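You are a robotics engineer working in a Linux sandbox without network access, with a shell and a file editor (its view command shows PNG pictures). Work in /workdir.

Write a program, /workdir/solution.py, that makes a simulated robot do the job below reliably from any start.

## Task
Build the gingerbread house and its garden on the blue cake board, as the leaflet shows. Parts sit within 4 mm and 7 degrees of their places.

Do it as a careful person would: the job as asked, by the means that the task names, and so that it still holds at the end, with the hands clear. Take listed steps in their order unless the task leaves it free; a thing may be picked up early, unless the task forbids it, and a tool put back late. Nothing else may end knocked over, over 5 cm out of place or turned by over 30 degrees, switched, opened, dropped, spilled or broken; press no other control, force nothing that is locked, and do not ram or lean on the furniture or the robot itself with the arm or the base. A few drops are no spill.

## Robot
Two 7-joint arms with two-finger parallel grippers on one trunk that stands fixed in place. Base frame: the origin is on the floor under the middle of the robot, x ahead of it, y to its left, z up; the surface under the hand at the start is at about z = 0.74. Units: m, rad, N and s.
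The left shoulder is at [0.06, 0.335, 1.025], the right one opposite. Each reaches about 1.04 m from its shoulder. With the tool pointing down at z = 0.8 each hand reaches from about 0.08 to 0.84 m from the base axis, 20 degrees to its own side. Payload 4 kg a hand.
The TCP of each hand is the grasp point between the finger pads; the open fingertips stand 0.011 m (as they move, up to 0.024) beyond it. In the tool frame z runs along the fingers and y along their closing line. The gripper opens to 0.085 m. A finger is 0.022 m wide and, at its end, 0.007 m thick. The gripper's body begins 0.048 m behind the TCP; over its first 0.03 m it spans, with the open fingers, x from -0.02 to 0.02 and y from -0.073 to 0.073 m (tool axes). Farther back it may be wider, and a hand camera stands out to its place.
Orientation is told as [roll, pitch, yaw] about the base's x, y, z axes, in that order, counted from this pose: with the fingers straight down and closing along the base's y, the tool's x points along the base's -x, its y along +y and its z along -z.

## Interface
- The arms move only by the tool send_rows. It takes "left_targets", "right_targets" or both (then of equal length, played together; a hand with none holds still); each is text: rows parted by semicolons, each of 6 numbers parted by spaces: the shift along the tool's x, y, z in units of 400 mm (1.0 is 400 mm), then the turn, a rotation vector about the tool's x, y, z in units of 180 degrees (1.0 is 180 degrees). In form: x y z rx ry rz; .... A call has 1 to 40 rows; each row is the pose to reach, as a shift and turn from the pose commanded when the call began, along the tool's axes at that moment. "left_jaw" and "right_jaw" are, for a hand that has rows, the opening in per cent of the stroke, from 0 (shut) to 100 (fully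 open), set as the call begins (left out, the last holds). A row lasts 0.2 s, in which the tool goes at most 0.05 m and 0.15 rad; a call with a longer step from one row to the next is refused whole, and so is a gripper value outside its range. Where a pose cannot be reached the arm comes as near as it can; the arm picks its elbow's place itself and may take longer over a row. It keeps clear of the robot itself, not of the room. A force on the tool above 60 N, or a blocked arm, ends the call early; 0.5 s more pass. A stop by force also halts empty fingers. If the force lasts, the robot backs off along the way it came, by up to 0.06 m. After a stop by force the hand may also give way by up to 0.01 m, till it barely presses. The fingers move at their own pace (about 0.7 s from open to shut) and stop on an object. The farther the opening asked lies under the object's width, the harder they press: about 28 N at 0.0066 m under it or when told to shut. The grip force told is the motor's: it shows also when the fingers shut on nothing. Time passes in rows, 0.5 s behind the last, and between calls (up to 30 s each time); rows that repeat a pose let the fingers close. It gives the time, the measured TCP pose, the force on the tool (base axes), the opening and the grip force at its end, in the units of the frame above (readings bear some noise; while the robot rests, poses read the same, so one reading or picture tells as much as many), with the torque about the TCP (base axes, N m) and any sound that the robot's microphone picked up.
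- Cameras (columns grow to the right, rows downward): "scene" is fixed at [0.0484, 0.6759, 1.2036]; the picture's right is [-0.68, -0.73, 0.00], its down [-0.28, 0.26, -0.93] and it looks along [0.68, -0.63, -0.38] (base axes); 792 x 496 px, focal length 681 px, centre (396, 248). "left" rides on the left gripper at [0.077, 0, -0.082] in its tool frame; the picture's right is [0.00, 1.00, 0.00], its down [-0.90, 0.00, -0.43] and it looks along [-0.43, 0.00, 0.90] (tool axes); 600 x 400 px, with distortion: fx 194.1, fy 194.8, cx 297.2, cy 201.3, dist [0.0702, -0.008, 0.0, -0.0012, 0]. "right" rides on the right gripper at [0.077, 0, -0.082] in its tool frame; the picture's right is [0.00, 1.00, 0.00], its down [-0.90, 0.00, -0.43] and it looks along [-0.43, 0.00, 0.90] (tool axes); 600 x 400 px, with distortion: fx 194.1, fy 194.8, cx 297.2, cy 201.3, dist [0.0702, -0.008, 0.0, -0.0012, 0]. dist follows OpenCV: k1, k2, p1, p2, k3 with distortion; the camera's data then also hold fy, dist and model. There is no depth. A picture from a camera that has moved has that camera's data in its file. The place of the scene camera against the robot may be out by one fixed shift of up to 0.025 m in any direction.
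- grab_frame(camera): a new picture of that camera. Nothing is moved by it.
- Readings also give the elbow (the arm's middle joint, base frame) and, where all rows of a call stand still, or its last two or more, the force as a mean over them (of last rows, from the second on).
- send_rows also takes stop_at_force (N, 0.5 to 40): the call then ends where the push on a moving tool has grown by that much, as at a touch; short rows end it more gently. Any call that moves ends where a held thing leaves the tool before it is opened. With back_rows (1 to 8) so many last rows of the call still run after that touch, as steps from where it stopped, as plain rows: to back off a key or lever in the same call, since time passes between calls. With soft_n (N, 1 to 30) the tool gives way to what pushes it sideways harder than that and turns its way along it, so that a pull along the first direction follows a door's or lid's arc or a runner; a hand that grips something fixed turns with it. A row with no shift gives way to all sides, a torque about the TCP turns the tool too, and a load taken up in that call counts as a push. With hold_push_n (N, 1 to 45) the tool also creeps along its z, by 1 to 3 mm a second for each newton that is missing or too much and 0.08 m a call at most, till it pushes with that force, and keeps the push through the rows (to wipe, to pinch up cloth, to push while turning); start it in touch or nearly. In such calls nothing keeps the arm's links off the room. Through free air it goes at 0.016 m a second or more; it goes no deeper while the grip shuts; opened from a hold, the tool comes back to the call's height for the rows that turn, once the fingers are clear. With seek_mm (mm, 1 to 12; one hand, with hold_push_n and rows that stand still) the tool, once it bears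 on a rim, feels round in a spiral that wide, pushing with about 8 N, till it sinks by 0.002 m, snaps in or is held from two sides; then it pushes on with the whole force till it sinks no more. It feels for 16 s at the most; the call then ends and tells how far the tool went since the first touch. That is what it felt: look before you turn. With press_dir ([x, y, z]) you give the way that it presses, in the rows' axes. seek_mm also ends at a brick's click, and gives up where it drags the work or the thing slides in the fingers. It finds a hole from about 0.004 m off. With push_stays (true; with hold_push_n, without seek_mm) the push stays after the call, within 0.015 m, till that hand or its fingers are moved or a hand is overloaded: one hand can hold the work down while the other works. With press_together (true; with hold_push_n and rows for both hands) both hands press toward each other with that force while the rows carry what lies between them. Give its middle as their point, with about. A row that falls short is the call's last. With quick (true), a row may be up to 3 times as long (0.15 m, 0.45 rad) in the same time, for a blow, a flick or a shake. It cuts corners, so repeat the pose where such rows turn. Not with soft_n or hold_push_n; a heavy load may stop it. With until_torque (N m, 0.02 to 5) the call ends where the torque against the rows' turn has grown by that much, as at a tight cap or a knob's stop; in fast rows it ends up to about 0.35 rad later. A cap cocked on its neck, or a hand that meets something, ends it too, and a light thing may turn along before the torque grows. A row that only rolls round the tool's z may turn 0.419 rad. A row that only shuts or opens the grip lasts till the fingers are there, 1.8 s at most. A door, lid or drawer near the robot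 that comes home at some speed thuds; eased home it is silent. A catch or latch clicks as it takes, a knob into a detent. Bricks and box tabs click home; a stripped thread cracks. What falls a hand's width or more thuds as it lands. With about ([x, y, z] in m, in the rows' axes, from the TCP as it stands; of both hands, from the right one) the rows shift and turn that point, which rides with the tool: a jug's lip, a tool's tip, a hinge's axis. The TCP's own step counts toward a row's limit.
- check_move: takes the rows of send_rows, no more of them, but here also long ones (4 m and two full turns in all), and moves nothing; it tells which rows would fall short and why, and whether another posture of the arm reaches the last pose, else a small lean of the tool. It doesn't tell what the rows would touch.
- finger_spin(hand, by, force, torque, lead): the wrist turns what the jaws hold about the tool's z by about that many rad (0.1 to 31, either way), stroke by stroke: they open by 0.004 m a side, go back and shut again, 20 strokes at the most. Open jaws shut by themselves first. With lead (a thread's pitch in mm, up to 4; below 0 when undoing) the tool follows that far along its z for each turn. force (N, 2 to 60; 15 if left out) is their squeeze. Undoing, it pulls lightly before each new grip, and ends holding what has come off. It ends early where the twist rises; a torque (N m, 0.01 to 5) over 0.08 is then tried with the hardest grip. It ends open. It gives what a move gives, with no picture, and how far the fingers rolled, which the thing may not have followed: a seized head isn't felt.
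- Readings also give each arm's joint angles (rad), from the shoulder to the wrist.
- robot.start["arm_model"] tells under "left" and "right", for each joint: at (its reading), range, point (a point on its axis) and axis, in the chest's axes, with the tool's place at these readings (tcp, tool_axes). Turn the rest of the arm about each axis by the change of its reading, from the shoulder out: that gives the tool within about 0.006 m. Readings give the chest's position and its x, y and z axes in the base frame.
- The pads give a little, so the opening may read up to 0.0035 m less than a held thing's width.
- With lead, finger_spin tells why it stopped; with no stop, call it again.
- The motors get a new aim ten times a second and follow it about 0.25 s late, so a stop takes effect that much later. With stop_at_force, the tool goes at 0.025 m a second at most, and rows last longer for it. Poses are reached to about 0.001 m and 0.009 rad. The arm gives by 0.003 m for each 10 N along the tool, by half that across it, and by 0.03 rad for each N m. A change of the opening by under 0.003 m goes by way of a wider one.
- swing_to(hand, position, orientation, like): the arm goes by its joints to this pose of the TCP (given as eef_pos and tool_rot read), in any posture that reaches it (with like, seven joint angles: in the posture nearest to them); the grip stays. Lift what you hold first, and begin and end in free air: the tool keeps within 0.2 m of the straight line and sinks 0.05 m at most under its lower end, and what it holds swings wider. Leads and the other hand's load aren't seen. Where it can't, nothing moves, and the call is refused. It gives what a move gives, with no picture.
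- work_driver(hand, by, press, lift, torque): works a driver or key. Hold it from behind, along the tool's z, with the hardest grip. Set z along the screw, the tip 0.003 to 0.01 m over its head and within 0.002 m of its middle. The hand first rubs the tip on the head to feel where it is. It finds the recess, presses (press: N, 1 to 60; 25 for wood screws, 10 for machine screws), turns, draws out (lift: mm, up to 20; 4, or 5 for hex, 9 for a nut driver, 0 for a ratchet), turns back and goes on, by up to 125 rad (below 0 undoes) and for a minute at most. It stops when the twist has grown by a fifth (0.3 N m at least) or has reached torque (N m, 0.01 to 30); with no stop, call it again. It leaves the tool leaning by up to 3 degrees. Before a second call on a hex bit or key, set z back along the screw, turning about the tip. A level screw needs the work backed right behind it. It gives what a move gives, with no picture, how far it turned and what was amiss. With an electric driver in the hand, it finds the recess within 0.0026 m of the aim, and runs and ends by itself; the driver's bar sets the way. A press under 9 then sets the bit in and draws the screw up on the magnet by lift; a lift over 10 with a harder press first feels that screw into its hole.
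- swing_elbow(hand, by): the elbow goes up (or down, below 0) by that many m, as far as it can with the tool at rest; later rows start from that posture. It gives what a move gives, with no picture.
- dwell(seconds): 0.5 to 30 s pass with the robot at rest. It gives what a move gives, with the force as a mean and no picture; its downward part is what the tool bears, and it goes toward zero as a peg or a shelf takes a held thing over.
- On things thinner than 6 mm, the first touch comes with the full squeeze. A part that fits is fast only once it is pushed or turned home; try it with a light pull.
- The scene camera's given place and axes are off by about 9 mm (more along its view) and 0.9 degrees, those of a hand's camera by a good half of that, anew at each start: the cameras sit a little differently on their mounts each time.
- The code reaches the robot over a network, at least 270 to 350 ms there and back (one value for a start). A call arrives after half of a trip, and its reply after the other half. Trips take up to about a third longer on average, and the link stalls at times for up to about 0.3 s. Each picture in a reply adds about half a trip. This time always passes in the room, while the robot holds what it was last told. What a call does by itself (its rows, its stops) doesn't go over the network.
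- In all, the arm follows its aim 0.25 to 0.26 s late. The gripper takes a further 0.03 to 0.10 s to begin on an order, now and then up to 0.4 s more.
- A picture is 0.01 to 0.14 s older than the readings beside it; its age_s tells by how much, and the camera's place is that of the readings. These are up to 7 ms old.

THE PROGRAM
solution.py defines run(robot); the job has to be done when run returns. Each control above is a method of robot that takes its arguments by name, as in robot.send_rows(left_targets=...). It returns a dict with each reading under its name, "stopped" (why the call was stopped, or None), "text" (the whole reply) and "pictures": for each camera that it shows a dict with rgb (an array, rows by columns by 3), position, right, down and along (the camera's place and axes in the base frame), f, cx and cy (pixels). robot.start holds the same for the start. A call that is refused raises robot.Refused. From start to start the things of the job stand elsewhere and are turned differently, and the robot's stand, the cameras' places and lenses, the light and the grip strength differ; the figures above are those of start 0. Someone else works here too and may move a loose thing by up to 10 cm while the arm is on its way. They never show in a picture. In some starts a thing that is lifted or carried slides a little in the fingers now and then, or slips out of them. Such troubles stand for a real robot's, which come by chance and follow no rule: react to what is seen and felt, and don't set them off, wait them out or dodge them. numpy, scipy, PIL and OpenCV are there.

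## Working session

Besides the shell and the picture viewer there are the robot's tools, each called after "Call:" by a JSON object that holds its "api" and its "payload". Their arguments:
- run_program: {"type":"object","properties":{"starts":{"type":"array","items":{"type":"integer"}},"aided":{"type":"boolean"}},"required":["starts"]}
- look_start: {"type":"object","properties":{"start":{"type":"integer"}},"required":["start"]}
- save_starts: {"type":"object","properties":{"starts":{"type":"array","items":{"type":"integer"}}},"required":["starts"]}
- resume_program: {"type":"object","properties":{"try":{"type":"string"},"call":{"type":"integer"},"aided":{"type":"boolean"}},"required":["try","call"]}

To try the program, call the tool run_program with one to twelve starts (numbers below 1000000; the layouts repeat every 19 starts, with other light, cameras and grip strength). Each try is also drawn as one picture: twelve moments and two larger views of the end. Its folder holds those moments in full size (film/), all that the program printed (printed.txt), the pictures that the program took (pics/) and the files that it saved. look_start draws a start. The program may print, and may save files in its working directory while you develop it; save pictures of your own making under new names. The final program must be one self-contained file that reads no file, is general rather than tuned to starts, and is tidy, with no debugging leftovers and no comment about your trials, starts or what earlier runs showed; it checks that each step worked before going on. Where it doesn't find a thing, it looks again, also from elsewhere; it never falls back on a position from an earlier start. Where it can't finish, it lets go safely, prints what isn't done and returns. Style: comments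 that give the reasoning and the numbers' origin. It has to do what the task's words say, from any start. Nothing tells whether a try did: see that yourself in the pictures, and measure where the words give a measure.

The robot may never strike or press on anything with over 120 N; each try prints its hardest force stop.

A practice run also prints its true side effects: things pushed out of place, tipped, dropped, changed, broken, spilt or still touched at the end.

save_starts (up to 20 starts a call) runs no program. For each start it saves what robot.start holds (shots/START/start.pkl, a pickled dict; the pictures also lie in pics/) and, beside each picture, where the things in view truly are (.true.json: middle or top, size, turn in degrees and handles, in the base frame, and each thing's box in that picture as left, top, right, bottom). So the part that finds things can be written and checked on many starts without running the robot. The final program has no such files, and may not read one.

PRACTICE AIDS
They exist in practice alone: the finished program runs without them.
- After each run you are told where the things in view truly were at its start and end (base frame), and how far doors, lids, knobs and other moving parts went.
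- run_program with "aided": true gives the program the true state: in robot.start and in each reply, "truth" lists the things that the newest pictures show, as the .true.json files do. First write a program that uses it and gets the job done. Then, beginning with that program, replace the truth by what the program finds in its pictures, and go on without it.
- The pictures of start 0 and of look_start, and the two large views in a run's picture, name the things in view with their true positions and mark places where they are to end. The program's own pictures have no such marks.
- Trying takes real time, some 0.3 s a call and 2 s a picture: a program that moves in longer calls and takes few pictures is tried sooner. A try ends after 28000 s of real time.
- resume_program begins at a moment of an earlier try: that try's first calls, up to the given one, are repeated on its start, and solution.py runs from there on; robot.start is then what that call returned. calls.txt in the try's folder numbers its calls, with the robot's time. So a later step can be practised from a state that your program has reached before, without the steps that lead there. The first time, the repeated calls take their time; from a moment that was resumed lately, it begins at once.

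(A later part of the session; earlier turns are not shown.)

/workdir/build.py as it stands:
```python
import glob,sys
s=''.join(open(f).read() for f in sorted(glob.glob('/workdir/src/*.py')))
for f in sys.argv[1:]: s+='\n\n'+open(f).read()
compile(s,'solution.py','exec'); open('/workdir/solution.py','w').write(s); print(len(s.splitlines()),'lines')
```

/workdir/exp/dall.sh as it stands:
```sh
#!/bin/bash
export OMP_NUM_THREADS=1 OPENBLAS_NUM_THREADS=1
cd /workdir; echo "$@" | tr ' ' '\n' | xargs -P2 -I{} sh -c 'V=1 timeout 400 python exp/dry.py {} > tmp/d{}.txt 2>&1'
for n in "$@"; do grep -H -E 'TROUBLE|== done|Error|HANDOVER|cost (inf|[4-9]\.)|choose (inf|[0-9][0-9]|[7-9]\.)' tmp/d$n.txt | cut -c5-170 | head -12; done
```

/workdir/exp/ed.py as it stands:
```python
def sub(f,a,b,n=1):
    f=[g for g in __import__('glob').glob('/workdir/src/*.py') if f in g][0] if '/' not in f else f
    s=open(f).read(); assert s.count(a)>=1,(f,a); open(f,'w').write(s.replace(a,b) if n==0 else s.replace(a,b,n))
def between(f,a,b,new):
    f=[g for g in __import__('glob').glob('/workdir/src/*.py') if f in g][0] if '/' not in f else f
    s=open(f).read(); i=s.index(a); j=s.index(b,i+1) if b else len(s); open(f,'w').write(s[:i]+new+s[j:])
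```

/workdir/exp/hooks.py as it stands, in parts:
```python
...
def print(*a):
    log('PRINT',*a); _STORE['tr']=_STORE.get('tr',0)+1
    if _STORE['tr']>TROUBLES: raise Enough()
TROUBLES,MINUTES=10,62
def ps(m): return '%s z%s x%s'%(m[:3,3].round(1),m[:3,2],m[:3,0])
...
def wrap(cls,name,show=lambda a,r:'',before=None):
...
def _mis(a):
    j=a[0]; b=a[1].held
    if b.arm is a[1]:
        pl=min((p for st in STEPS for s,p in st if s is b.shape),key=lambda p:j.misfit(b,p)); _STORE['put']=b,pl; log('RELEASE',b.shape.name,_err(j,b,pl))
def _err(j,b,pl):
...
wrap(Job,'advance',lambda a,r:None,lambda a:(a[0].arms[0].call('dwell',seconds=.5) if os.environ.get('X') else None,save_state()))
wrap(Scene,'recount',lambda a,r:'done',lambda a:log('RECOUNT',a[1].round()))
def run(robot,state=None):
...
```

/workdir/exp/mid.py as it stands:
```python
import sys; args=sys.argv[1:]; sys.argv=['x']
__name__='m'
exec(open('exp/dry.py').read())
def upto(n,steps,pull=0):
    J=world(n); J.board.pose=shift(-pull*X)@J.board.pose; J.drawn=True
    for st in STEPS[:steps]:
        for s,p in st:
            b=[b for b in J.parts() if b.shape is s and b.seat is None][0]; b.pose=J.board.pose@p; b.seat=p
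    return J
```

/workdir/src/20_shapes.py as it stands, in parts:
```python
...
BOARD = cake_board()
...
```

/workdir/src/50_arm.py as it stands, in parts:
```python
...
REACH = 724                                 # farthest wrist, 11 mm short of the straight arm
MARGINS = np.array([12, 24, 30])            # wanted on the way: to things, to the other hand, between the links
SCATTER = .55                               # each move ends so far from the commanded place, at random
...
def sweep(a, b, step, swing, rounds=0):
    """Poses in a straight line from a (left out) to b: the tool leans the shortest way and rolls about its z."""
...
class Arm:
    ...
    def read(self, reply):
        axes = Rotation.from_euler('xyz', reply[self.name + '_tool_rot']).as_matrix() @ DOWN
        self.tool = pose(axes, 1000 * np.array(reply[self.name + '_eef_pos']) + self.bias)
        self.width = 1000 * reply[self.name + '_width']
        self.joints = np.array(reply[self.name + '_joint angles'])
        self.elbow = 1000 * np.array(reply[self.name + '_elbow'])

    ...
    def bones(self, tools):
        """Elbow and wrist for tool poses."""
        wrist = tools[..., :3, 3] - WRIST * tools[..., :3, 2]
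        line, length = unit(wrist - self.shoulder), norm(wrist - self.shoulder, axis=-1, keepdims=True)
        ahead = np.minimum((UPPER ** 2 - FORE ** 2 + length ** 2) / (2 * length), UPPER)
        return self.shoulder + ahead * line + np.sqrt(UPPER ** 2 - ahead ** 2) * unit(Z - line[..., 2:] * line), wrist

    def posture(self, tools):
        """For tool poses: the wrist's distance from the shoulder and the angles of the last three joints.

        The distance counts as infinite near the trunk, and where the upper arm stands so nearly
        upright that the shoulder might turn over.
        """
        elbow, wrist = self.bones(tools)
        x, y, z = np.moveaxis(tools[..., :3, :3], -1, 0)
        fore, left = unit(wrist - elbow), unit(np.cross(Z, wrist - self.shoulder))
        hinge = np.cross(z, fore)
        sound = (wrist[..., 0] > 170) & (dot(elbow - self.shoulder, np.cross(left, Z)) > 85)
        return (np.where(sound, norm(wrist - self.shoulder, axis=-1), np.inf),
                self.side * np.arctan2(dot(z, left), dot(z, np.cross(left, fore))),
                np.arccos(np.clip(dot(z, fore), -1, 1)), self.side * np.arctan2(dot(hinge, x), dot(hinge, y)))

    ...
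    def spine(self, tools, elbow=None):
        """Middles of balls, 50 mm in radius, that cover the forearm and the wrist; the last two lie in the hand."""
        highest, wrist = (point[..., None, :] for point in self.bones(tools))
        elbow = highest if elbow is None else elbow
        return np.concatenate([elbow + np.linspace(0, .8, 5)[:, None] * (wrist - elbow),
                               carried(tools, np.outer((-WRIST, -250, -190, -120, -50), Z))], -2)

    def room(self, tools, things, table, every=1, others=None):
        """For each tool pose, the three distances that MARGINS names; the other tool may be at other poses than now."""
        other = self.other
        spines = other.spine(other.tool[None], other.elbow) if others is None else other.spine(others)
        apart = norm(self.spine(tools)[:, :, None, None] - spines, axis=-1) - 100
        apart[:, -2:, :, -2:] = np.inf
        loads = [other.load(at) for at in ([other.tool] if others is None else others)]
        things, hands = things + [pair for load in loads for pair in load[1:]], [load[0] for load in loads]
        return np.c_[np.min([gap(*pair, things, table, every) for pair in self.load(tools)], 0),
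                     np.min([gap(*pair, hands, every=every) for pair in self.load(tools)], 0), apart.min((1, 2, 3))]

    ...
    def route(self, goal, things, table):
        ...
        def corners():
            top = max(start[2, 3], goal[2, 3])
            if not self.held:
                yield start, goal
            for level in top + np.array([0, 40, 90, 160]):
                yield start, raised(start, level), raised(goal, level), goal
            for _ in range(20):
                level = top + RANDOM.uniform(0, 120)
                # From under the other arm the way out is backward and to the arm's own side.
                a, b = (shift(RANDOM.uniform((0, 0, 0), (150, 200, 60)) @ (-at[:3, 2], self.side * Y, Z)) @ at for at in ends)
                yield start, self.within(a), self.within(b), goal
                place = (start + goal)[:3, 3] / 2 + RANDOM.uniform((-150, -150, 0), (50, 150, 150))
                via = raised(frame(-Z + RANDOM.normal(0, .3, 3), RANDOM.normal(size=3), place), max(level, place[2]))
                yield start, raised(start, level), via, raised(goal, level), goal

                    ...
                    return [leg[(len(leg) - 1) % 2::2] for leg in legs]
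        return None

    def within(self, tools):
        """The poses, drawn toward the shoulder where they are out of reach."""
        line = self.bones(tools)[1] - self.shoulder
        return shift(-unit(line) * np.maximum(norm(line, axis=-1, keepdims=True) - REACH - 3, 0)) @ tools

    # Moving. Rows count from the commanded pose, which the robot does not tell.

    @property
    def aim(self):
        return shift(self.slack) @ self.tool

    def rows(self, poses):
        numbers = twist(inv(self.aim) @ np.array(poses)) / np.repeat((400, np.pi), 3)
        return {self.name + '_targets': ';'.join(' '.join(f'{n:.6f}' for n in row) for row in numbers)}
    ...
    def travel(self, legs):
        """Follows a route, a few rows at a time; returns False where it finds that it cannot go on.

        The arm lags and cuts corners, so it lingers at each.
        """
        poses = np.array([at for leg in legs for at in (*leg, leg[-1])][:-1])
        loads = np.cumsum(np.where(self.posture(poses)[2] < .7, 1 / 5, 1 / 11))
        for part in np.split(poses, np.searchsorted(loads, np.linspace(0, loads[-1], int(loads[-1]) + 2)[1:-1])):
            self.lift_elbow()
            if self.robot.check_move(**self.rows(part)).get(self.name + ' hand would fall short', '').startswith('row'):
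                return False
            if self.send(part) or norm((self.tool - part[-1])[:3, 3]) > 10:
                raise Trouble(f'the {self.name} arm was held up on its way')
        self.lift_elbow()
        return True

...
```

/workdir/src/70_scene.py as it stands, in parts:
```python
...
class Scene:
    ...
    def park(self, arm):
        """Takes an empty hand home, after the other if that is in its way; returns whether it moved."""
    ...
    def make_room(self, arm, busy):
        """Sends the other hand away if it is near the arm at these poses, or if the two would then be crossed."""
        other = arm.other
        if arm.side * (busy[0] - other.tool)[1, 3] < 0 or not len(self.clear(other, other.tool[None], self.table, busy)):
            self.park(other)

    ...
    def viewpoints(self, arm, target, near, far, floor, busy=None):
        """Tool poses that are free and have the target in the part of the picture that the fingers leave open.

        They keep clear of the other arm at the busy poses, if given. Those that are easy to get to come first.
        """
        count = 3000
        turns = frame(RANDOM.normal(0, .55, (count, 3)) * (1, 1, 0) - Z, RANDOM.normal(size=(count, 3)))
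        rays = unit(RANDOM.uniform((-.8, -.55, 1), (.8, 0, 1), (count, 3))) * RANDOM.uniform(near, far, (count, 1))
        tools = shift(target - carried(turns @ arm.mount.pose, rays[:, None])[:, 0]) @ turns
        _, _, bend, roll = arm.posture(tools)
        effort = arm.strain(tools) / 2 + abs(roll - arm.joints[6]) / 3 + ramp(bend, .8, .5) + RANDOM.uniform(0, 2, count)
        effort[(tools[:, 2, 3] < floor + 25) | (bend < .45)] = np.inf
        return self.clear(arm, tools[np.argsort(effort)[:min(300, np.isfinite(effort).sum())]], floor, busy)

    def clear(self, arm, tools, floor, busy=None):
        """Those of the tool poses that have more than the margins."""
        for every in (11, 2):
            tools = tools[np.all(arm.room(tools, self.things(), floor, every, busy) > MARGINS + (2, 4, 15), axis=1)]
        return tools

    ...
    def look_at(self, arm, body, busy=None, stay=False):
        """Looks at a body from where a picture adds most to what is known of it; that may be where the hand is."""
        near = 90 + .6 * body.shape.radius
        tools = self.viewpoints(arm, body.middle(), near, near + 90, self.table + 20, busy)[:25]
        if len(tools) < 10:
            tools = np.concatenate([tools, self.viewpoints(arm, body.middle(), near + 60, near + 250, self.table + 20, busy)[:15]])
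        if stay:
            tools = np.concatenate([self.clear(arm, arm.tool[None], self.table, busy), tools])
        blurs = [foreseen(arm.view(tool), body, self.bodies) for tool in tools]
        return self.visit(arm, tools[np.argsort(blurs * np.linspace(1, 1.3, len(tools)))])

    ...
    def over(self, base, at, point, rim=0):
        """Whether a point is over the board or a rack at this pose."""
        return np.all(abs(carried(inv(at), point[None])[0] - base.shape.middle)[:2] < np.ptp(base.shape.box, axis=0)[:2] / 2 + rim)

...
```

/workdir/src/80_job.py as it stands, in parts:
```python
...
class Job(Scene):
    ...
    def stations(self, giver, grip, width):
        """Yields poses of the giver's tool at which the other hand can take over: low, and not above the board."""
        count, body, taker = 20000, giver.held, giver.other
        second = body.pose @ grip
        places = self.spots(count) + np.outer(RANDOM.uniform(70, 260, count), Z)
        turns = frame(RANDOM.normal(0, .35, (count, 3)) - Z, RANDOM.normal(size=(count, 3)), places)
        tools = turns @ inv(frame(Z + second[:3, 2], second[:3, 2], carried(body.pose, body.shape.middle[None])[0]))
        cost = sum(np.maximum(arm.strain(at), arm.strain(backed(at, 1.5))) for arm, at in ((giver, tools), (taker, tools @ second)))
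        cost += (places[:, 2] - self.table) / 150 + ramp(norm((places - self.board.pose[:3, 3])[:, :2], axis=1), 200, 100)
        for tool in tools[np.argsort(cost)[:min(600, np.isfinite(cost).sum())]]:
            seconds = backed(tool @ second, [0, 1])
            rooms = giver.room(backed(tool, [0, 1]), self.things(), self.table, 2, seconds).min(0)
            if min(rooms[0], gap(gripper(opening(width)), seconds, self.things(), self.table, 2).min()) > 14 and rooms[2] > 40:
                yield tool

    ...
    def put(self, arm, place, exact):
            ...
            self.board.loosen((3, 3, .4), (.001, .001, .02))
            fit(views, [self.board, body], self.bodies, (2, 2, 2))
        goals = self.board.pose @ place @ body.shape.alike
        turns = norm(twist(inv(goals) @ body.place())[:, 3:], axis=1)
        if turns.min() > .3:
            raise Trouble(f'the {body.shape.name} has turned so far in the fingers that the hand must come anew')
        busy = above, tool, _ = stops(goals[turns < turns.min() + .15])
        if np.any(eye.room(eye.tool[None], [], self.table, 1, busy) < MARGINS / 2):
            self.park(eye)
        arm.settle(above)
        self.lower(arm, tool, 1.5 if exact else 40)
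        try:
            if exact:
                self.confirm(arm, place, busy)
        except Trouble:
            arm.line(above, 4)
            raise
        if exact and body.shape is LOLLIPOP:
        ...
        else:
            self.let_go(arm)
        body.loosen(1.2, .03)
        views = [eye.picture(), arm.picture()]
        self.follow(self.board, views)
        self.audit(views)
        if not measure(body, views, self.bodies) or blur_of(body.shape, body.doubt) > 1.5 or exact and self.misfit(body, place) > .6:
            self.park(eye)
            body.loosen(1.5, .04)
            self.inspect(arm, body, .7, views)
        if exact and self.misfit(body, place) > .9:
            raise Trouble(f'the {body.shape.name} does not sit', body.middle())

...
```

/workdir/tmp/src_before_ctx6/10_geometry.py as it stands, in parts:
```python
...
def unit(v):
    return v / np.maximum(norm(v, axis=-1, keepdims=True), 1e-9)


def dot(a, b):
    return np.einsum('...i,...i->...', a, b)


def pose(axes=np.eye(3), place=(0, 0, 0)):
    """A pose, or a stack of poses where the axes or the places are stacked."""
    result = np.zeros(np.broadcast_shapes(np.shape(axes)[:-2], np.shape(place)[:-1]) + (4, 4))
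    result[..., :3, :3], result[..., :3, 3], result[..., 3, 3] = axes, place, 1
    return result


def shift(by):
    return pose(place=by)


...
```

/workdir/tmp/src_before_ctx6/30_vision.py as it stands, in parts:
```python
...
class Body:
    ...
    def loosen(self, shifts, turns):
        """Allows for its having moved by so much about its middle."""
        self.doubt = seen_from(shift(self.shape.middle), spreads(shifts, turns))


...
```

```bash
cd /workdir; cat > tmp/e1.py <<'EOF'
exec(open('exp/ed.py').read())
sub('50_arm','''        other = self.other
        spines = other.spine(other.tool[None], other.elbow) if others is None else other.spine(others)
        apart = norm(self.spine(tools)[:, :, None, None] - spines, axis=-1) - 100
        apart[:, -2:, :, -2:] = np.inf
''','''        other = self.other
        apart = norm(self.spans(tools, others), axis=-1) - 100
        apart[:, -2:, :, -2:] = np.inf
''')
sub('50_arm','''    def room(self, tools, things, table, every=1, others=None):''','''    def spans(self, tools, others=None):
        """From each ball of the other arm, as it stands or at the other tool poses, to each of this arm at these."""
        other = self.other
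        return self.spine(tools)[:, :, None, None] - (other.spine(other.tool[None], other.elbow) if others is None else other.spine(others))

    def crossed(self, tools, others=None):
        """At which tool poses the other arm would bar the way to this arm's own side."""
        spans = self.spans(tools, others)
        return ((self.side * spans[..., 1] < 0) & (norm(spans[..., ::2], axis=-1) < 110)).any((1, 2, 3))

    def room(self, tools, things, table, every=1, others=None):''')
sub('70_scene','''        """Sends the other hand away if it is near the arm at these poses, or if the two would then be crossed."""
        other = arm.other
        if arm.side * (busy[0] - other.tool)[1, 3] < 0 or not len(self.clear(other, other.tool[None], self.table, busy)):
            self.park(other)''','''        """Sends the other hand away if it is in the way of the arm at these poses."""
        if not len(self.clear(arm.other, arm.other.tool[None], self.table, busy)):
            self.park(arm.other)''')
sub('70_scene','''        effort[(tools[:, 2, 3] < floor + 25) | (bend < .45)] = np.inf
''','''        effort[(tools[:, 2, 3] < floor + 25) | (bend < .45) | arm.crossed(tools, busy)] = np.inf
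''')
sub('70_scene','''        """Those of the tool poses that have more than the margins."""
''','''        """Those of the tool poses that have more than the margins, and from which neither arm traps the other."""
        tools = tools[~arm.crossed(tools, busy)]
''')
sub('70_scene','''        near = 90 + .6 * body.shape.radius
''','''        if busy is None:
            self.park(arm.other)
        near = 90 + .6 * body.shape.radius
''')
sub('80_job','''            self.park(eye)
            body.loosen(1.5, .04)''','''            body.loosen(1.5, .04)''')
sub('80_job','''> 14 and rooms[2] > 40:
                yield tool''','''> 14 and rooms[2] > 40:
                yield from [] if giver.crossed(tool[None], seconds)[0] else [tool]''')
EOF
python tmp/e1.py; grep -n "crossed" src/*; export OMP_NUM_THREADS=1 OPENBLAS_NUM_THREADS=1; time bash exp/dall.sh 0 2 4 5 11 13 14 18
```

```text
src/50_arm.py:115:    def crossed(self, tools, others=None):
src/70_scene.py:100:        effort[(tools[:, 2, 3] < floor + 25) | (bend < .45) | arm.crossed(tools, busy)] = np.inf
src/70_scene.py:105:        tools = tools[~arm.crossed(tools, busy)]
src/80_job.py:114:                yield from [] if giver.crossed(tool[None], seconds)[0] else [tool]
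Still running in the background as job /tmp/bash_jobs.1000/b832bb71cdaa (pid 6180).
```

```bash
cd /workdir; python - <<'EOF'
exec(open('exp/ed.py').read())
sub('exp/hooks.py',"    if b.arm is a[1]:\n        pl=min","    if b.arm is a[1] and b.shape is not BOARD:\n        pl=min")
sub('exp/hooks.py',"TROUBLES,MINUTES=10,62","TROUBLES,MINUTES=14,100")
sub('exp/hooks.py',"wrap(Scene,'recount'","wrap(Job,'draw_board',lambda a,r:ps(a[0].board.pose))\nwrap(Job,'aside',lambda a,r:(a[1].shape.name,ps(a[0].board.pose@r)))\nwrap(Arm,'swing',lambda a,r:(a[0].name,a[0].joints))\nwrap(Job,'recount'")
EOF
sleep 100; cat /tmp/bash_jobs.1000/b832bb71cdaa/stdout; tail -qn1 tmp/d{0,2,4,5,11,13,14,18}.txt
```

```text
src/50_arm.py:115:    def crossed(self, tools, others=None):
src/70_scene.py:100:        effort[(tools[:, 2, 3] < floor + 25) | (bend < .45) | arm.crossed(tools, busy)] = np.inf
src/70_scene.py:105:        tools = tools[~arm.crossed(tools, busy)]
src/80_job.py:114:                yield from [] if giver.crossed(tool[None], seconds)[0] else [tool]
d0.txt:   TROUBLE the right hand finds no place to look from 19
d0.txt:   TROUBLE the right hand finds no place to look from 20
d0.txt:   TROUBLE the right hand finds no place to look from 21
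d0.txt:      choose 7.0 right 1.9s
d0.txt:   TROUBLE the right hand finds no place to look from 22
d0.txt:== done 0 False calls 190 rows 1271 pics 77 cpu 78 MB 268
d2.txt:      choose 9.2 right 11.0s
d2.txt:      choose 16.0 left 9.8s
d2.txt:      choose 14.4 right 8.5s
d2.txt:== done 2 True calls 316 rows 2071 pics 130 cpu 101 MB 327
d4.txt:== done 4 True calls 342 rows 2273 pics 129 cpu 87 MB 301
d5.txt:== done 5 True calls 329 rows 2055 pics 131 cpu 85 MB 383
d11.txt:      choose 8.3 left 19.1s
d11.txt:      choose 8.1 left 32.7s
d11.txt:== done 11 True calls 320 rows 2113 pics 131 cpu 109 MB 286
d13.txt:   TROUBLE the right hand finds no place to look from 3
d13.txt:      choose 10.8 right 22.6s
d13.txt:      choose 34.2 right 26.9s
d13.txt:   take left lollipop w6 at [-16.   4.   8.] z [ 0.93 -0.25  0.26] y [0.3 1.  0. ] lean 46 wider () HANDOVER [ 559. -120.  830.]
d13.txt:   take right lollipop w24 at [-6.  3. 68.] z [ 0.32 -0.16 -0.93] y [-0.5  0.8 -0.3] lean 38 wider () HANDOVER [497. 396. 850.]
d13.txt:== done 13 True calls 349 rows 2186 pics 141 cpu 147 MB 292
d14.txt:      choose 9.1 right 20.5s
d14.txt:      choose 8.1 right 22.7s
d14.txt:== done 14 True calls 318 rows 2123 pics 130 cpu 116 MB 355
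d18.txt:      choose 7.3 left 13.9s
d18.txt:      choose 7.3 left 16.0s
d18.txt:== done 18 True calls 333 rows 2212 pics 130 cpu 121 MB 360
== done 0 False calls 190 rows 1271 pics 77 cpu 78 MB 268
== done 2 True calls 316 rows 2071 pics 130 cpu 101 MB 327
== done 4 True calls 342 rows 2273 pics 129 cpu 87 MB 301
== done 5 True calls 329 rows 2055 pics 131 cpu 85 MB 383
== done 11 True calls 320 rows 2113 pics 131 cpu 109 MB 286
== done 13 True calls 349 rows 2186 pics 141 cpu 147 MB 292
== done 14 True calls 318 rows 2123 pics 130 cpu 116 MB 355
== done 18 True calls 333 rows 2212 pics 130 cpu 121 MB 360
```

```bash
cd /workdir; export OMP_NUM_THREADS=1 OPENBLAS_NUM_THREADS=1; tail -22 tmp/d0.txt | cut -c1-170; python exp/why.py 0_19 2 2>&1 | cut -c1-220; head -12 tmp/d13.txt | cut -c1-170;  python exp/why.py 13_3 2 2>&1 | cut -c1-220
```

```text
      choose 4.6 right 0.2s
   take right roof panel w16 at [-10.  31.  -6.] z [ 0.61 -0.71  0.35] y [-0.5  0.   0.9] lean 45 wider 0 
   put roof panel lean 21 blur 0.45 cost 0.5 t32
      choose 4.4 right 0.6s
   take right chimney w24 at [-0. 20. 48.] z [ 0.   -0.97 -0.26] y [1. 0. 0.] lean 15 wider 0 
   put chimney lean 75 blur 0.63 cost 2.7 t35
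      choose 2.4 left 1.1s
      choose 2.4 left 1.3s
   take left forked tree half w7 at [-8. -0. 66.] z [-0.38  0.   -0.92] y [0. 1. 0.] lean 22 wider 0 
   put forked tree half lean 23 blur 0.46 cost 1.1 t38
      choose 0.6 left 0.0s
   take left forked tree half w7 at [-12.   0.  54.] z [ 0. -0. -1.] y [-0. -1.  0.] lean 0 wider 0 
   put forked tree half lean 0 blur 0.45 cost 0.0 t40
      choose 2.9 left 0.4s
      choose 3.8 left 0.0s
   take left pointed tree half w7 at [ 5. -0. 95.] z [-0.38  0.   -0.92] y [0. 1. 0.] lean 22 wider 0 
   TROUBLE the right hand finds no place to look from 19
   TROUBLE the right hand finds no place to look from 20
   TROUBLE the right hand finds no place to look from 21
      choose 7.0 right 1.9s
   TROUBLE the right hand finds no place to look from 22
== done 0 False calls 190 rows 1271 pics 77 cpu 78 MB 268
[('cake ', array([683.,  52., 753.])), ('leafl', array([1015.,   52.,  872.])), ('rack', array([701., 362., 748.])), ('point', array([735., 443., 830.])), ('point', array([800., 439., 795.])), ('tray', array([ 673., -325
NO ROUTE right start [549.79 195.27 831.69] [ 0.52 -0.36 -0.77] [722.52   0.68   1.54  -0.4 ] other [734.82 438.09 878.35] [ 0.02  0.38 -0.92]
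  goal [ 400. -600.  980.] [-0. -0. -1.] [505.75  -0.     1.14   0.66] [ 30.    30.    71.75  30.    30.   711.81]
    0 9 [720.81   0.68   1.55  -0.39] [727.     0.69   1.73  -0.24] [ 30.    30.   -38.25]
    0 47 [431.39  -0.     0.86  -0.56] [ inf 0.67 1.63 0.66] [ 30.    30.   -26.58]
    0 1 [505.75  -0.     1.14   0.66] [505.75  -0.     1.14   0.66] [ 30.    30.   711.81]
    90 14 [715.82   0.68   1.54  -0.39] [727.     0.71   1.81  -0.17] [ 30.    30.   -30.38]
    90 46 [505.85  -0.     1.13  -0.45] [ inf 0.68 1.73 0.66] [30.   30.    2.49]
    90 6 [505.75  -0.     1.14   0.66] [548.71  -0.     1.37   0.66] [ 30.    30.   706.59]
   viewpoints right [724. -52. 890.] (np.float64(122.89209631507241), np.float64(212.89209631507242), 760) 13
NO ROUTE right start [549.79 195.27 831.69] [ 0.52 -0.36 -0.77] [722.52   0.68   1.54  -0.4 ] other [719.42 -52.77 938.35] [ 0.38  0.04 -0.92]
  goal [ 777.87 -164.05  932.35] [ 0.56  0.65 -0.51] [547.82  -1.55   0.74  -1.73] [ 30.    30.    52.81  30.    30.   126.58]
    0 6 [722.32   0.68   1.55  -0.38] [727.     0.69   1.68  -0.28] [30.   30.   -5.27]
    0 50 [494.67  -1.71   0.04  -3.02] [716.69   0.86   1.58   2.45] [ -1.   -20.   -64.32]
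    0 1 [547.82  -1.55   0.74  -1.73] [547.82  -1.55   0.74  -1.73] [ 30.    30.   126.58]
    90 11 [718.77   0.68   1.55  -0.39] [727.     0.7    1.77  -0.21] [ 30.    30.   -41.43]
    90 50 [518.06  -1.33   0.25  -3.02] [717.61   0.68   1.68   3.11] [ 30.   -43.34 -72.54]
    90 6 [547.82  -1.55   0.74  -1.98] [561.75  -1.37   0.76  -1.73] [30.   24.05 88.65]
TROUBLE the right hand finds no place to look from
== layout 13 missing []
      choose 0.0 left 1.2s
   take left wall w7 at [10.  0. 47.] z [ 0. -0. -1.] y [-0. -1.  0.] lean 0 wider 0 
   put wall lean 0 blur 0.34 cost 0.0 t9
      choose 0.3 left 0.6s
   take left wall w7 at [-5.  0. 59.] z [ 0.13 -0.   -0.99] y [0. 1. 0.] lean 8 wider 0 
   TROUBLE the right hand finds no place to look from 3
   put wall lean 8 blur 0.35 cost 0.0 t20
      choose 0.4 left 0.6s
   take left window gable w7 at [-0.  0. 87.] z [ 0. -0. -1.] y [-0. -1.  0.] lean 0 wider 0 
   put window gable lean 0 blur 0.80 cost 0.0 t25
      choose 0.3 left 0.8s
[('cake ', array([572.,  89., 753.])), ('leafl', array([1015.,   89.,  872.])), ('rack', array([555., 379., 748.])), ('wall', array([518., 327., 811.])), ('door ', array([583., 325., 797.])), ('windo', array([648., 323.,
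   viewpoints right [536. 115. 815.] (np.float64(129.7825338559524), np.float64(219.7825338559524), 760) 10
NO ROUTE right start [ 400. -600.  980.] [ 0. -0. -1.] [505.75  -0.     1.14   0.66] other [536.36 109.68 845.92] [ 0.    0.13 -0.99]
  goal [400.86 147.12 837.82] [ 0.36 -0.55 -0.75] [693.82   0.56   1.71  -0.12] [ 30.    30.   532.62  30.    30.   109.82]
    0 1 [505.75  -0.     1.14   0.66] [505.75  -0.     1.14   0.66] [ 30.    30.   532.62]
    0 44 [429.98   0.01   0.93  -0.35] [ inf 0.61 1.99 0.65] [ 30.    30.   -20.79]
    0 9 [693.82   0.56   1.71  -0.12] [713.17   0.6    1.95   0.04] [30.   26.48 46.15]
    90 6 [513.76  -0.     1.19   0.66] [558.12  -0.     1.42   0.66] [ 30.    30.   526.66]
    90 43 [505.48   0.01   1.22  -0.23] [ inf 0.68 2.15 0.65] [ 30.    30.   -73.15]
    90 14 [693.8    0.56   1.71  -0.12] [722.34   0.66   2.1    0.17] [30.   25.3  -6.49]
NO ROUTE right start [ 400. -600.  980.] [ 0. -0. -1.] [505.75  -0.     1.14   0.66] other [536.36 109.68 845.92] [ 0.    0.13 -0.99]
  goal [423.08 165.24 863.14] [ 0.56  0.04 -0.83] [532.18   0.84   0.75  -2.23] [ 30.    30.   532.62  30.    30.    91.6 ]
    0 1 [505.75  -0.     1.14   0.66] [505.75  -0.     1.14   0.66] [ 30.    30.   532.62]
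    0 46 [421.52  -0.06   0.71  -1.97] [ inf 0.66 1.12 0.63] [30.   27.53 20.72]
    0 7 [532.18   0.68   0.75  -2.23] [558.8    0.84   0.93  -2.  ] [30.   30.   31.03]
    90 6 [513.76  -0.     1.19   0.66] [558.12  -0.     1.42   0.66] [ 30.    30.   526.66]
    90 46 [506.8   -0.05   1.    -1.8 ] [ inf 0.58 1.39 0.63] [ 30.    26.53 -26.78]
    90 13 [532.18   0.59   0.75  -2.23] [596.59   0.84   1.13  -1.83] [ 30.    30.   -23.49]
TROUBLE the right hand finds no place to look from
```

```bash
cd /workdir; cat > tmp/e1.py <<'EOF'
exec(open('exp/ed.py').read())
between('50_arm','    def spans(self','    def room(self','''    def spans(self, tools, others=None):
        """From each ball of the other arm, as it stands or at other tool poses, to each of this one; not from hand to hand."""
        other = self.other
        spines = other.spine(other.tool[None], other.elbow) if others is None else other.spine(others)
        spans = self.spine(tools)[:, :, None, None] - spines
        spans[:, -2:, :, -2:] = np.inf
        return spans.reshape(len(tools), spines.size * 10 // 3, 3)

    def crossed(self, tools, others=None):
        """At which tool poses, seen from above, the other arm lies over this one or bars the way to its own side."""
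        spans = self.spans(tools, others)
        return (np.hypot(spans[..., 0], np.maximum(self.side * spans[..., 1], 0)) < 100).any(1)

''')
sub('50_arm','''        apart = norm(self.spans(tools, others), axis=-1) - 100
        apart[:, -2:, :, -2:] = np.inf
''','''        apart = norm(self.spans(tools, others), axis=-1).min(1) - 100
''')
sub('50_arm','apart.min((1, 2, 3))]','apart]')
sub('50_arm','''        sound = (wrist[..., 0] > 170) & (dot(elbow - self.shoulder, np.cross(left, Z)) > 85)
''','''        sound = (wrist[..., 0] > 170) & (dot(elbow - self.shoulder, np.cross(left, Z)) > AHEAD)
''')
sub('50_arm','''MARGINS =''','''AHEAD = 85                                  # the elbow stays so far ahead of the shoulder, which else might turn over
MARGINS =''')
sub('50_arm','''        The distance counts as infinite near the trunk, and where the upper arm stands so nearly
        upright that the shoulder might turn over.
''','''        The distance counts as infinite near the trunk, and where the upper arm stands too nearly upright.
''')
between('50_arm','    def within(self','    # Moving.','''    def within(self, tools):
        """The poses, drawn toward the shoulder where they are out of reach, and away where the elbow falls back."""
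        for _ in range(3):
            elbow, wrist = (point - self.shoulder for point in self.bones(tools))
            outward = unit(wrist * (1, 1, 0))
            tools = shift(outward * np.maximum(AHEAD + 4 - dot(elbow, outward), 0)[..., None]
                          - unit(wrist) * np.maximum(norm(wrist, axis=-1, keepdims=True) - REACH - 3, 0)) @ tools
        return tools

''')
sub('50_arm','''        poses = np.array([at for leg in legs for at in (*leg, leg[-1])][:-1])
''','''        poses = [self.aim] + [at for leg in legs for at in (*leg, leg[-1])][:-1]
        poses = np.concatenate([sweep(a, b, 45, .145) for a, b in zip(poses, poses[1:])])
''')
sub('50_arm','RANDOM.uniform((-150, -150, 0), (50, 150, 150))','RANDOM.uniform((-150, -150, 0), (100, 150, 150))')
EOF
python tmp/e1.py; export OMP_NUM_THREADS=1 OPENBLAS_NUM_THREADS=1; time timeout 570 bash exp/dall.sh 0 13 2 17 1 3
```

```text
d0.txt:      choose 7.9 right 15.3s
d0.txt:      choose 8.3 right 15.1s
d0.txt:== done 0 True calls 315 rows 2025 pics 128 cpu 104 MB 315
d13.txt:      choose 10.8 right 16.2s
d13.txt:      choose 14.4 right 14.2s
d13.txt:   take left lollipop w24 at [ 1. -5. 73.] z [-0.03  0.26 -0.97] y [1.  0.1 0. ] lean 45 wider () HANDOVER [ 625. -135.  846.]
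d13.txt:== done 13 True calls 336 rows 2094 pics 137 cpu 131 MB 291
d2.txt:      choose 9.2 right 11.9s
d2.txt:      choose 16.0 left 13.2s
d2.txt:      choose 10.2 right 6.3s
d2.txt:== done 2 True calls 306 rows 1943 pics 128 cpu 103 MB 312
d17.txt:      choose 31.5 right 17.4s
d17.txt:== done 17 True calls 350 rows 2247 pics 133 cpu 93 MB 306
d1.txt:      choose 11.2 right 12.8s
d1.txt:== done 1 True calls 317 rows 2042 pics 131 cpu 104 MB 285
d3.txt:      choose 32.5 right 12.9s
d3.txt:== done 3 True calls 306 rows 1950 pics 132 cpu 90 MB 329
real	6m13.264s
user	10m21.313s
sys	0m4.184s
```

```bash
cd /workdir; python build.py exp/hooks.py && python -c "
import solution as s; print(s.TROUBLES,s.MINUTES)"; grep -n "spans" src/50_arm.py; ls runs | tail -8; free -m; df -h /workdir | tail -1; ps aux | grep python | head
```

```text
2213 lines
14 100
110:    def spans(self, tools, others=None):
114:        spans = self.spine(tools)[:, :, None, None] - spines
115:        spans[:, -2:, :, -2:] = np.inf
116:        return spans.reshape(len(tools), spines.size * 10 // 3, 3)
120:        spans = self.spans(tools, others)
121:        return (np.hypot(spans[..., 0], np.maximum(self.side * spans[..., 1], 0)) < 100).any(1)
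126:        apart = norm(self.spans(tools, others), axis=-1).min(1) - 100
011_start3
011_start4
011_start5
012_start0
013_start1
013_start3
013_start5
013_start6
               total        used        free      shared  buff/cache   available
Mem:            3987         383        3566          13         277        3603
Swap:              0           0           0
/dev/vda        252G  4.1G   78G   5% /
agent     6468  0.0  0.0   4320  2596 ?        S    23:23   0:00 grep python
```

Call:
{"api": "run_program", "payload": {"starts": [21,36,20,23,25,32,26]}}

```text
start 21: the program ran to its end; ended at 1686 s after 1086 calls; force stops 0; side effects: none; picture: runs/014_start21/film.png
truly, at the start (base frame, m): blue cake board middle [0.71, 0.074, 0.752], turned -179.0 degrees; gingerbread door gable middle [0.707, 0.35, 0.797], turned -77.0 degrees; gingerbread window gable middle [0.77, 0.364, 0.797], turned -77.0 degrees; gingerbread wall middle [0.58, 0.321, 0.776], turned -77.0 degrees; forked tree half middle [0.55, 0.453, 0.78], turned -77.0 degrees; pointed tree half middle [0.677, 0.482, 0.795], turned -77.0 degrees; gingerbread fence middle [0.606, -0.183, 0.766], turned -83.0 degrees; gingerbread roof panel middle [0.714, -0.152, 0.77], turned -124.0 degrees; lollipop middle [0.908, -0.161, 0.748], turned -164.0 degrees; gingerbread wall middle [0.643, 0.336, 0.776], turned -77.0 degrees; forked tree half middle [0.614, 0.467, 0.78], turned -77.0 degrees; pointed tree half middle [0.741, 0.496, 0.795], turned -77.0 degrees; gingerbread fence middle [0.621, -0.306, 0.766], turned -83.0 degrees; gingerbread roof panel middle [0.789, -0.295, 0.77], turned 139.0 degrees; lollipop middle [0.568, -0.175, 0.756], turned -158.0 degrees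; gingerbread gate middle [0.533, -0.166, 0.77], turned -83.0 degrees
truly, at the end (base frame, m): blue cake board middle [0.711, 0.074, 0.752], turned -179.0 degrees; gingerbread door gable middle [0.711, 0.09, 0.801], turned -179.0 degrees; gingerbread window gable middle [0.712, 0.007, 0.801], turned 1.0 degrees; gingerbread wall middle [0.675, 0.048, 0.78], turned 91.0 degrees; forked tree half middle [0.819, 0.076, 0.76], turned -179.0 degrees; pointed tree half middle [0.677, 0.482, 0.795], turned -77.0 degrees; gingerbread fence middle [0.606, -0.183, 0.766], turned -83.0 degrees; gingerbread roof panel middle [0.747, 0.049, 0.831], turned -179.0 degrees; lollipop middle [0.908, -0.161, 0.748], turned -164.0 degrees; gingerbread wall middle [0.747, 0.05, 0.78], turned -89.0 degrees; forked tree half middle [0.604, 0.041, 0.784], turned -178.0 degrees; pointed tree half middle [0.522, -0.054, 0.787], turned -179.0 degrees; gingerbread fence middle [0.621, -0.306, 0.766], turned -83.0 degrees; gingerbread roof panel middle [0.675, 0.048, 0.831], turned 1.0 degrees; lollipop middle [0.568, -0.175, 0.756], turned -158.0 degrees; gingerbread gate middle [0.533, -0.166, 0.77], turned -83.0 degrees

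start 36: the program ran to its end; ended at 2237 s after 1555 calls; force stops 0; side effects: none; picture: runs/014_start36/film.png
truly, at the start (base frame, m): blue cake board middle [0.73, 0.102, 0.752], turned 89.0 degrees; gingerbread door gable middle [0.716, 0.365, 0.797], turned -104.0 degrees; gingerbread window gable middle [0.78, 0.349, 0.797], turned -104.0 degrees; gingerbread wall middle [0.59, 0.396, 0.776], turned -104.0 degrees; forked tree half middle [0.622, 0.527, 0.78], turned -104.0 degrees; pointed tree half middle [0.748, 0.496, 0.795], turned -104.0 degrees; gingerbread fence middle [0.617, -0.176, 0.766], turned -91.0 degrees; gingerbread roof panel middle [0.747, -0.181, 0.77], turned -91.0 degrees; lollipop middle [0.528, -0.371, 0.751], turned -29.0 degrees; gingerbread wall middle [0.653, 0.38, 0.776], turned -104.0 degrees; forked tree half middle [0.685, 0.511, 0.78], turned -104.0 degrees; pointed tree half middle [0.812, 0.481, 0.795], turned -104.0 degrees; gingerbread fence middle [0.614, -0.3, 0.766], turned -91.0 degrees; gingerbread roof panel middle [0.825, -0.324, 0.763], turned -155.0 degrees; lollipop middle [0.596, -0.411, 0.748], turned -9.0 degrees; gingerbread gate middle [0.547, -0.149, 0.77], turned -91.0 degrees
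truly, at the end (base frame, m): blue cake board middle [0.786, 0.096, 0.752], turned 87.0 degrees; gingerbread door gable middle [0.566, 0.198, 0.789], turned 158.0 degrees; gingerbread window gable middle [0.78, 0.349, 0.797], turned -104.0 degrees; gingerbread wall middle [0.763, 0.133, 0.78], turned 177.0 degrees; forked tree half middle [0.622, 0.527, 0.78], turned -104.0 degrees; pointed tree half middle [0.748, 0.496, 0.795], turned -104.0 degrees; gingerbread fence middle [0.617, -0.176, 0.766], turned -91.0 degrees; gingerbread roof panel middle [0.747, -0.181, 0.77], turned -91.0 degrees; lollipop middle [0.528, -0.371, 0.751], turned -29.0 degrees; gingerbread wall middle [0.759, 0.061, 0.78], turned 177.0 degrees; forked tree half middle [0.685, 0.511, 0.78], turned -104.0 degrees; pointed tree half middle [0.812, 0.481, 0.795], turned -104.0 degrees; gingerbread fence middle [0.614, -0.3, 0.766], turned -91.0 degrees; gingerbread roof panel middle [0.825, -0.324, 0.763], turned -155.0 degrees; lollipop middle [0.596, -0.411, 0.748], turned -9.0 degrees; gingerbread gate middle [0.547, -0.149, 0.77], turned -91.0 degrees

start 20: the program ran to its end; ended at 1856 s after 1145 calls; force stops 0; side effects: none; picture: runs/014_start20/film.png
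truly, at the start (base frame, m): blue cake board middle [0.595, 0.117, 0.752], turned 79.0 degrees; gingerbread door gable middle [0.596, 0.387, 0.797], turned -91.0 degrees; gingerbread window gable middle [0.661, 0.386, 0.797], turned -91.0 degrees; gingerbread wall middle [0.466, 0.389, 0.776], turned -91.0 degrees; forked tree half middle [0.468, 0.524, 0.78], turned -91.0 degrees; pointed tree half middle [0.598, 0.522, 0.795], turned -91.0 degrees; gingerbread fence middle [0.508, -0.179, 0.766], turned -81.0 degrees; gingerbread roof panel middle [0.637, -0.162, 0.77], turned -81.0 degrees; lollipop middle [0.56, -0.315, 0.756], turned 45.0 degrees; gingerbread wall middle [0.531, 0.388, 0.776], turned -91.0 degrees; forked tree half middle [0.533, 0.523, 0.78], turned -91.0 degrees; pointed tree half middle [0.663, 0.521, 0.795], turned -91.0 degrees; gingerbread fence middle [0.527, -0.302, 0.766], turned -81.0 degrees; gingerbread roof panel middle [0.732, -0.253, 0.763], turned 106.0 degrees; lollipop middle [0.588, -0.259, 0.76], turned -119.0 degrees; gingerbread gate middle [0.435, -0.164, 0.77], turned -81.0 degrees
truly, at the end (base frame, m): blue cake board middle [0.595, 0.117, 0.752], turned 79.0 degrees; gingerbread door gable middle [0.612, 0.113, 0.801], turned 79.0 degrees; gingerbread window gable middle [0.53, 0.129, 0.801], turned 79.0 degrees; gingerbread wall middle [0.577, 0.156, 0.78], turned 169.0 degrees; forked tree half middle [0.587, 0.229, 0.784], turned 80.0 degrees; pointed tree half middle [0.587, 0.229, 0.799], turned 170.0 degrees; gingerbread fence middle [0.691, 0.19, 0.77], turned -101.0 degrees; gingerbread roof panel middle [0.577, 0.157, 0.831], turned 79.0 degrees; gingerbread wall middle [0.564, 0.086, 0.78], turned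 -11.0 degrees; forked tree half middle [0.546, 0.016, 0.784], turned 79.0 degrees; pointed tree half middle [0.546, 0.017, 0.799], turned 169.0 degrees; gingerbread fence middle [0.658, 0.013, 0.77], turned 79.0 degrees; gingerbread roof panel middle [0.564, 0.086, 0.831], turned -101.0 degrees; lollipop middle [0.644, 0.189, 0.784], turned -12.0 degrees; gingerbread gate middle [0.675, 0.101, 0.774], turned -100.0 degrees; gingerbread chimney middle [0.571, 0.121, 0.867], turned -101.0 degrees

start 23: the program ran to its end; ended at 1985 s after 1292 calls; force stops 0; side effects: none; picture: runs/014_start23/film.png
truly, at the start (base frame, m): blue cake board middle [0.549, -0.011, 0.752], turned -77.0 degrees; gingerbread door gable middle [0.543, 0.272, 0.797], turned -103.0 degrees; gingerbread window gable middle [0.606, 0.257, 0.797], turned -103.0 degrees; gingerbread wall middle [0.416, 0.302, 0.776], turned -103.0 degrees; forked tree half middle [0.447, 0.434, 0.78], turned -103.0 degrees; pointed tree half middle [0.574, 0.404, 0.795], turned -103.0 degrees; gingerbread fence middle [0.48, -0.283, 0.766], turned -90.0 degrees; gingerbread roof panel middle [0.584, -0.263, 0.769], turned -179.0 degrees; lollipop middle [0.379, -0.137, 0.748], turned -117.0 degrees; gingerbread wall middle [0.48, 0.287, 0.776], turned -103.0 degrees; forked tree half middle [0.511, 0.419, 0.78], turned -103.0 degrees; pointed tree half middle [0.637, 0.389, 0.795], turned -103.0 degrees; gingerbread fence middle [0.48, -0.407, 0.766], turned -90.0 degrees; gingerbread roof panel middle [0.675, -0.454, 0.763], turned 171.0 degrees; lollipop middle [0.511, -0.547, 0.748], turned 133.0 degrees; gingerbread gate middle [0.41, -0.257, 0.77], turned -90.0 degrees
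truly, at the end (base frame, m): blue cake board middle [0.549, -0.011, 0.752], turned -77.0 degrees; gingerbread door gable middle [0.532, -0.014, 0.801], turned -77.0 degrees; gingerbread window gable middle [0.615, 0.004, 0.801], turned -77.0 degrees; gingerbread wall middle [0.581, -0.04, 0.78], turned 13.0 degrees; forked tree half middle [0.602, -0.11, 0.784], turned -77.0 degrees; pointed tree half middle [0.555, 0.103, 0.799], turned 13.0 degrees; gingerbread fence middle [0.49, -0.116, 0.77], turned 102.0 degrees; gingerbread roof panel middle [0.581, -0.04, 0.831], turned 103.0 degrees; lollipop middle [0.497, 0.059, 0.784], turned 35.0 degrees; gingerbread wall middle [0.566, 0.03, 0.78], turned -167.0 degrees; forked tree half middle [0.554, 0.102, 0.784], turned -77.0 degrees; pointed tree half middle [0.602, -0.11, 0.799], turned -168.0 degrees; gingerbread fence middle [0.451, 0.061, 0.77], turned -77.0 degrees; gingerbread roof panel middle [0.567, 0.03, 0.831], turned -77.0 degrees; lollipop middle [0.532, -0.096, 0.784], turned -169.0 degrees; gingerbread gate middle [0.471, -0.029, 0.774], turned 101.0 degrees

start 25: the program ran to its end; ended at 2162 s after 1403 calls; force stops 0; side effects: none; picture: runs/014_start25/film.png
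truly, at the start (base frame, m): blue cake board middle [0.565, 0.101, 0.752], turned -4.0 degrees; gingerbread door gable middle [0.586, 0.305, 0.797], turned -91.0 degrees; gingerbread window gable middle [0.651, 0.304, 0.797], turned -91.0 degrees; gingerbread wall middle [0.456, 0.306, 0.776], turned -91.0 degrees; forked tree half middle [0.457, 0.441, 0.78], turned -91.0 degrees; pointed tree half middle [0.587, 0.44, 0.795], turned -91.0 degrees; gingerbread fence middle [0.517, -0.157, 0.766], turned -88.0 degrees; gingerbread roof panel middle [0.662, -0.272, 0.77], turned 88.0 degrees; lollipop middle [0.471, -0.041, 0.748], turned -16.0 degrees; gingerbread wall middle [0.521, 0.305, 0.776], turned -91.0 degrees; forked tree half middle [0.522, 0.44, 0.78], turned -91.0 degrees; pointed tree half middle [0.652, 0.439, 0.795], turned -91.0 degrees; gingerbread fence middle [0.522, -0.281, 0.766], turned -88.0 degrees; gingerbread roof panel middle [0.51, -0.423, 0.752], turned 101.0 degrees; lollipop middle [0.663, -0.082, 0.752], turned -167.0 degrees; gingerbread gate middle [0.446, -0.134, 0.77], turned -88.0 degrees
truly, at the end (base frame, m): blue cake board middle [0.565, 0.101, 0.752], turned -4.0 degrees; gingerbread door gable middle [0.564, 0.084, 0.801], turned 177.0 degrees; gingerbread window gable middle [0.569, 0.168, 0.801], turned 177.0 degrees; gingerbread wall middle [0.602, 0.124, 0.78], turned 86.0 degrees; forked tree half middle [0.674, 0.124, 0.784], turned 176.0 degrees; pointed tree half middle [0.675, 0.124, 0.799], turned 86.0 degrees; gingerbread fence middle [0.649, 0.015, 0.77], turned -4.0 degrees; gingerbread roof panel middle [0.602, 0.125, 0.831], turned 177.0 degrees; lollipop middle [0.643, 0.061, 0.784], turned -60.0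 degrees; forked tree half middle [0.458, 0.138, 0.784], turned 177.0 degrees; pointed tree half middle [0.458, 0.137, 0.799], turned 87.0 degrees; gingerbread fence middle [0.47, 0.028, 0.77], turned -4.0 degrees; gingerbread roof panel middle [0.53, 0.129, 0.831], turned 177.0 degrees; lollipop middle [0.483, 0.071, 0.784], turned 116.0 degrees; gingerbread gate middle [0.559, 0.021, 0.774], turned 175.0 degrees; gingerbread chimney middle [0.566, 0.128, 0.867], turned -3.0 degrees

start 32: the program ran to its end; ended at 2470 s after 1502 calls; force stops 0; side effects: none; picture: runs/014_start32/film.png
truly, at the start (base frame, m): blue cake board middle [0.572, 0.089, 0.752], turned -1.0 degrees; gingerbread door gable middle [0.583, 0.325, 0.797], turned -92.0 degrees; gingerbread window gable middle [0.648, 0.322, 0.797], turned -92.0 degrees; gingerbread wall middle [0.453, 0.33, 0.776], turned -92.0 degrees; forked tree half middle [0.459, 0.465, 0.78], turned -92.0 degrees; pointed tree half middle [0.589, 0.459, 0.795], turned -92.0 degrees; gingerbread fence middle [0.548, -0.127, 0.766], turned -88.0 degrees; gingerbread roof panel middle [0.678, -0.125, 0.77], turned -88.0 degrees; lollipop middle [0.469, -0.342, 0.748], turned -37.0 degrees; gingerbread wall middle [0.518, 0.327, 0.776], turned -92.0 degrees; forked tree half middle [0.524, 0.462, 0.78], turned -92.0 degrees; pointed tree half middle [0.654, 0.457, 0.795], turned -92.0 degrees; gingerbread fence middle [0.552, -0.251, 0.766], turned -88.0 degrees; gingerbread roof panel middle [0.726, -0.263, 0.769], turned 82.0 degrees; lollipop middle [0.412, -0.332, 0.748], turned -170.0 degrees; gingerbread gate middle [0.478, -0.103, 0.77], turned -88.0 degrees
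truly, at the end (base frame, m): blue cake board middle [0.572, 0.089, 0.752], turned -1.0 degrees; gingerbread door gable middle [0.571, 0.073, 0.801], turned 179.0 degrees; gingerbread window gable middle [0.573, 0.156, 0.801], turned 179.0 degrees; gingerbread wall middle [0.609, 0.113, 0.78], turned 89.0 degrees; forked tree half middle [0.68, 0.116, 0.784], turned 179.0 degrees; pointed tree half middle [0.68, 0.116, 0.799], turned 89.0 degrees; gingerbread fence middle [0.548, -0.127, 0.766], turned -88.0 degrees; gingerbread roof panel middle [0.608, 0.114, 0.831], turned -1.0 degrees; lollipop middle [0.469, -0.342, 0.748], turned -37.0 degrees; gingerbread wall middle [0.537, 0.115, 0.78], turned -91.0 degrees; forked tree half middle [0.465, 0.121, 0.784], turned -1.0 degrees; pointed tree half middle [0.464, 0.121, 0.799], turned 89.0 degrees; gingerbread fence middle [0.552, -0.251, 0.766], turned -88.0 degrees; gingerbread roof panel middle [0.536, 0.116, 0.831], turned 179.0 degrees; lollipop middle [0.697, -0.115, 0.756], turned -39.0 degrees; gingerbread gate middle [0.478, -0.103, 0.77], turned -88.0 degrees

start 26: the program ran to its end; ended at 1531 s after 943 calls; force stops 0; side effects: none; picture: runs/014_start26/film.png
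truly, at the start (base frame, m): blue cake board middle [0.542, 0.042, 0.752], turned -166.0 degrees; gingerbread door gable middle [0.563, 0.308, 0.797], turned -86.0 degrees; gingerbread window gable middle [0.628, 0.312, 0.797], turned -86.0 degrees; gingerbread wall middle [0.433, 0.299, 0.776], turned -86.0 degrees; forked tree half middle [0.424, 0.434, 0.78], turned -86.0 degrees; pointed tree half middle [0.554, 0.442, 0.795], turned -86.0 degrees; gingerbread fence middle [0.497, -0.274, 0.766], turned -101.0 degrees; gingerbread roof panel middle [0.651, -0.268, 0.77], turned 22.0 degrees; lollipop middle [0.774, -0.337, 0.748], turned 133.0 degrees; gingerbread wall middle [0.498, 0.303, 0.776], turned -86.0 degrees; forked tree half middle [0.489, 0.438, 0.78], turned -86.0 degrees; pointed tree half middle [0.619, 0.447, 0.795], turned -86.0 degrees; gingerbread fence middle [0.473, -0.396, 0.766], turned -101.0 degrees; gingerbread roof panel middle [0.548, -0.481, 0.768], turned 173.0 degrees; lollipop middle [0.354, -0.404, 0.753], turned 17.0 degrees; gingerbread gate middle [0.433, -0.235, 0.77], turned -101.0 degrees
truly, at the end (base frame, m): blue cake board middle [0.542, 0.042, 0.752], turned -166.0 degrees; gingerbread window gable middle [0.558, -0.024, 0.801], turned -166.0 degrees; gingerbread wall middle [0.583, 0.025, 0.78], turned -76.0 degrees; forked tree half middle [0.655, 0.037, 0.784], turned -166.0 degrees; pointed tree half middle [0.683, 0.248, 0.75], turned -60.0 degrees; gingerbread fence middle [0.497, -0.274, 0.766], turned -101.0 degrees; gingerbread roof panel middle [0.582, 0.026, 0.831], turned 14.0 degrees; gingerbread wall middle [0.513, 0.008, 0.78], turned -76.0 degrees; forked tree half middle [0.444, -0.013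, 0.784], turned 15.0 degrees; pointed tree half middle [0.655, 0.037, 0.799], turned -77.0 degrees; gingerbread fence middle [0.473, -0.396, 0.766], turned -101.0 degrees; gingerbread roof panel middle [0.513, 0.008, 0.831], turned 14.0 degrees; lollipop middle [0.354, -0.404, 0.753], turned 17.0 degrees; gingerbread gate middle [0.433, -0.235, 0.77], turned -101.0 degrees; gingerbread chimney middle [0.548, 0.017, 0.867], turned -166.0 degrees; leaflet middle [0.84, -0.018, 0.873], turned -93.0 degrees
```

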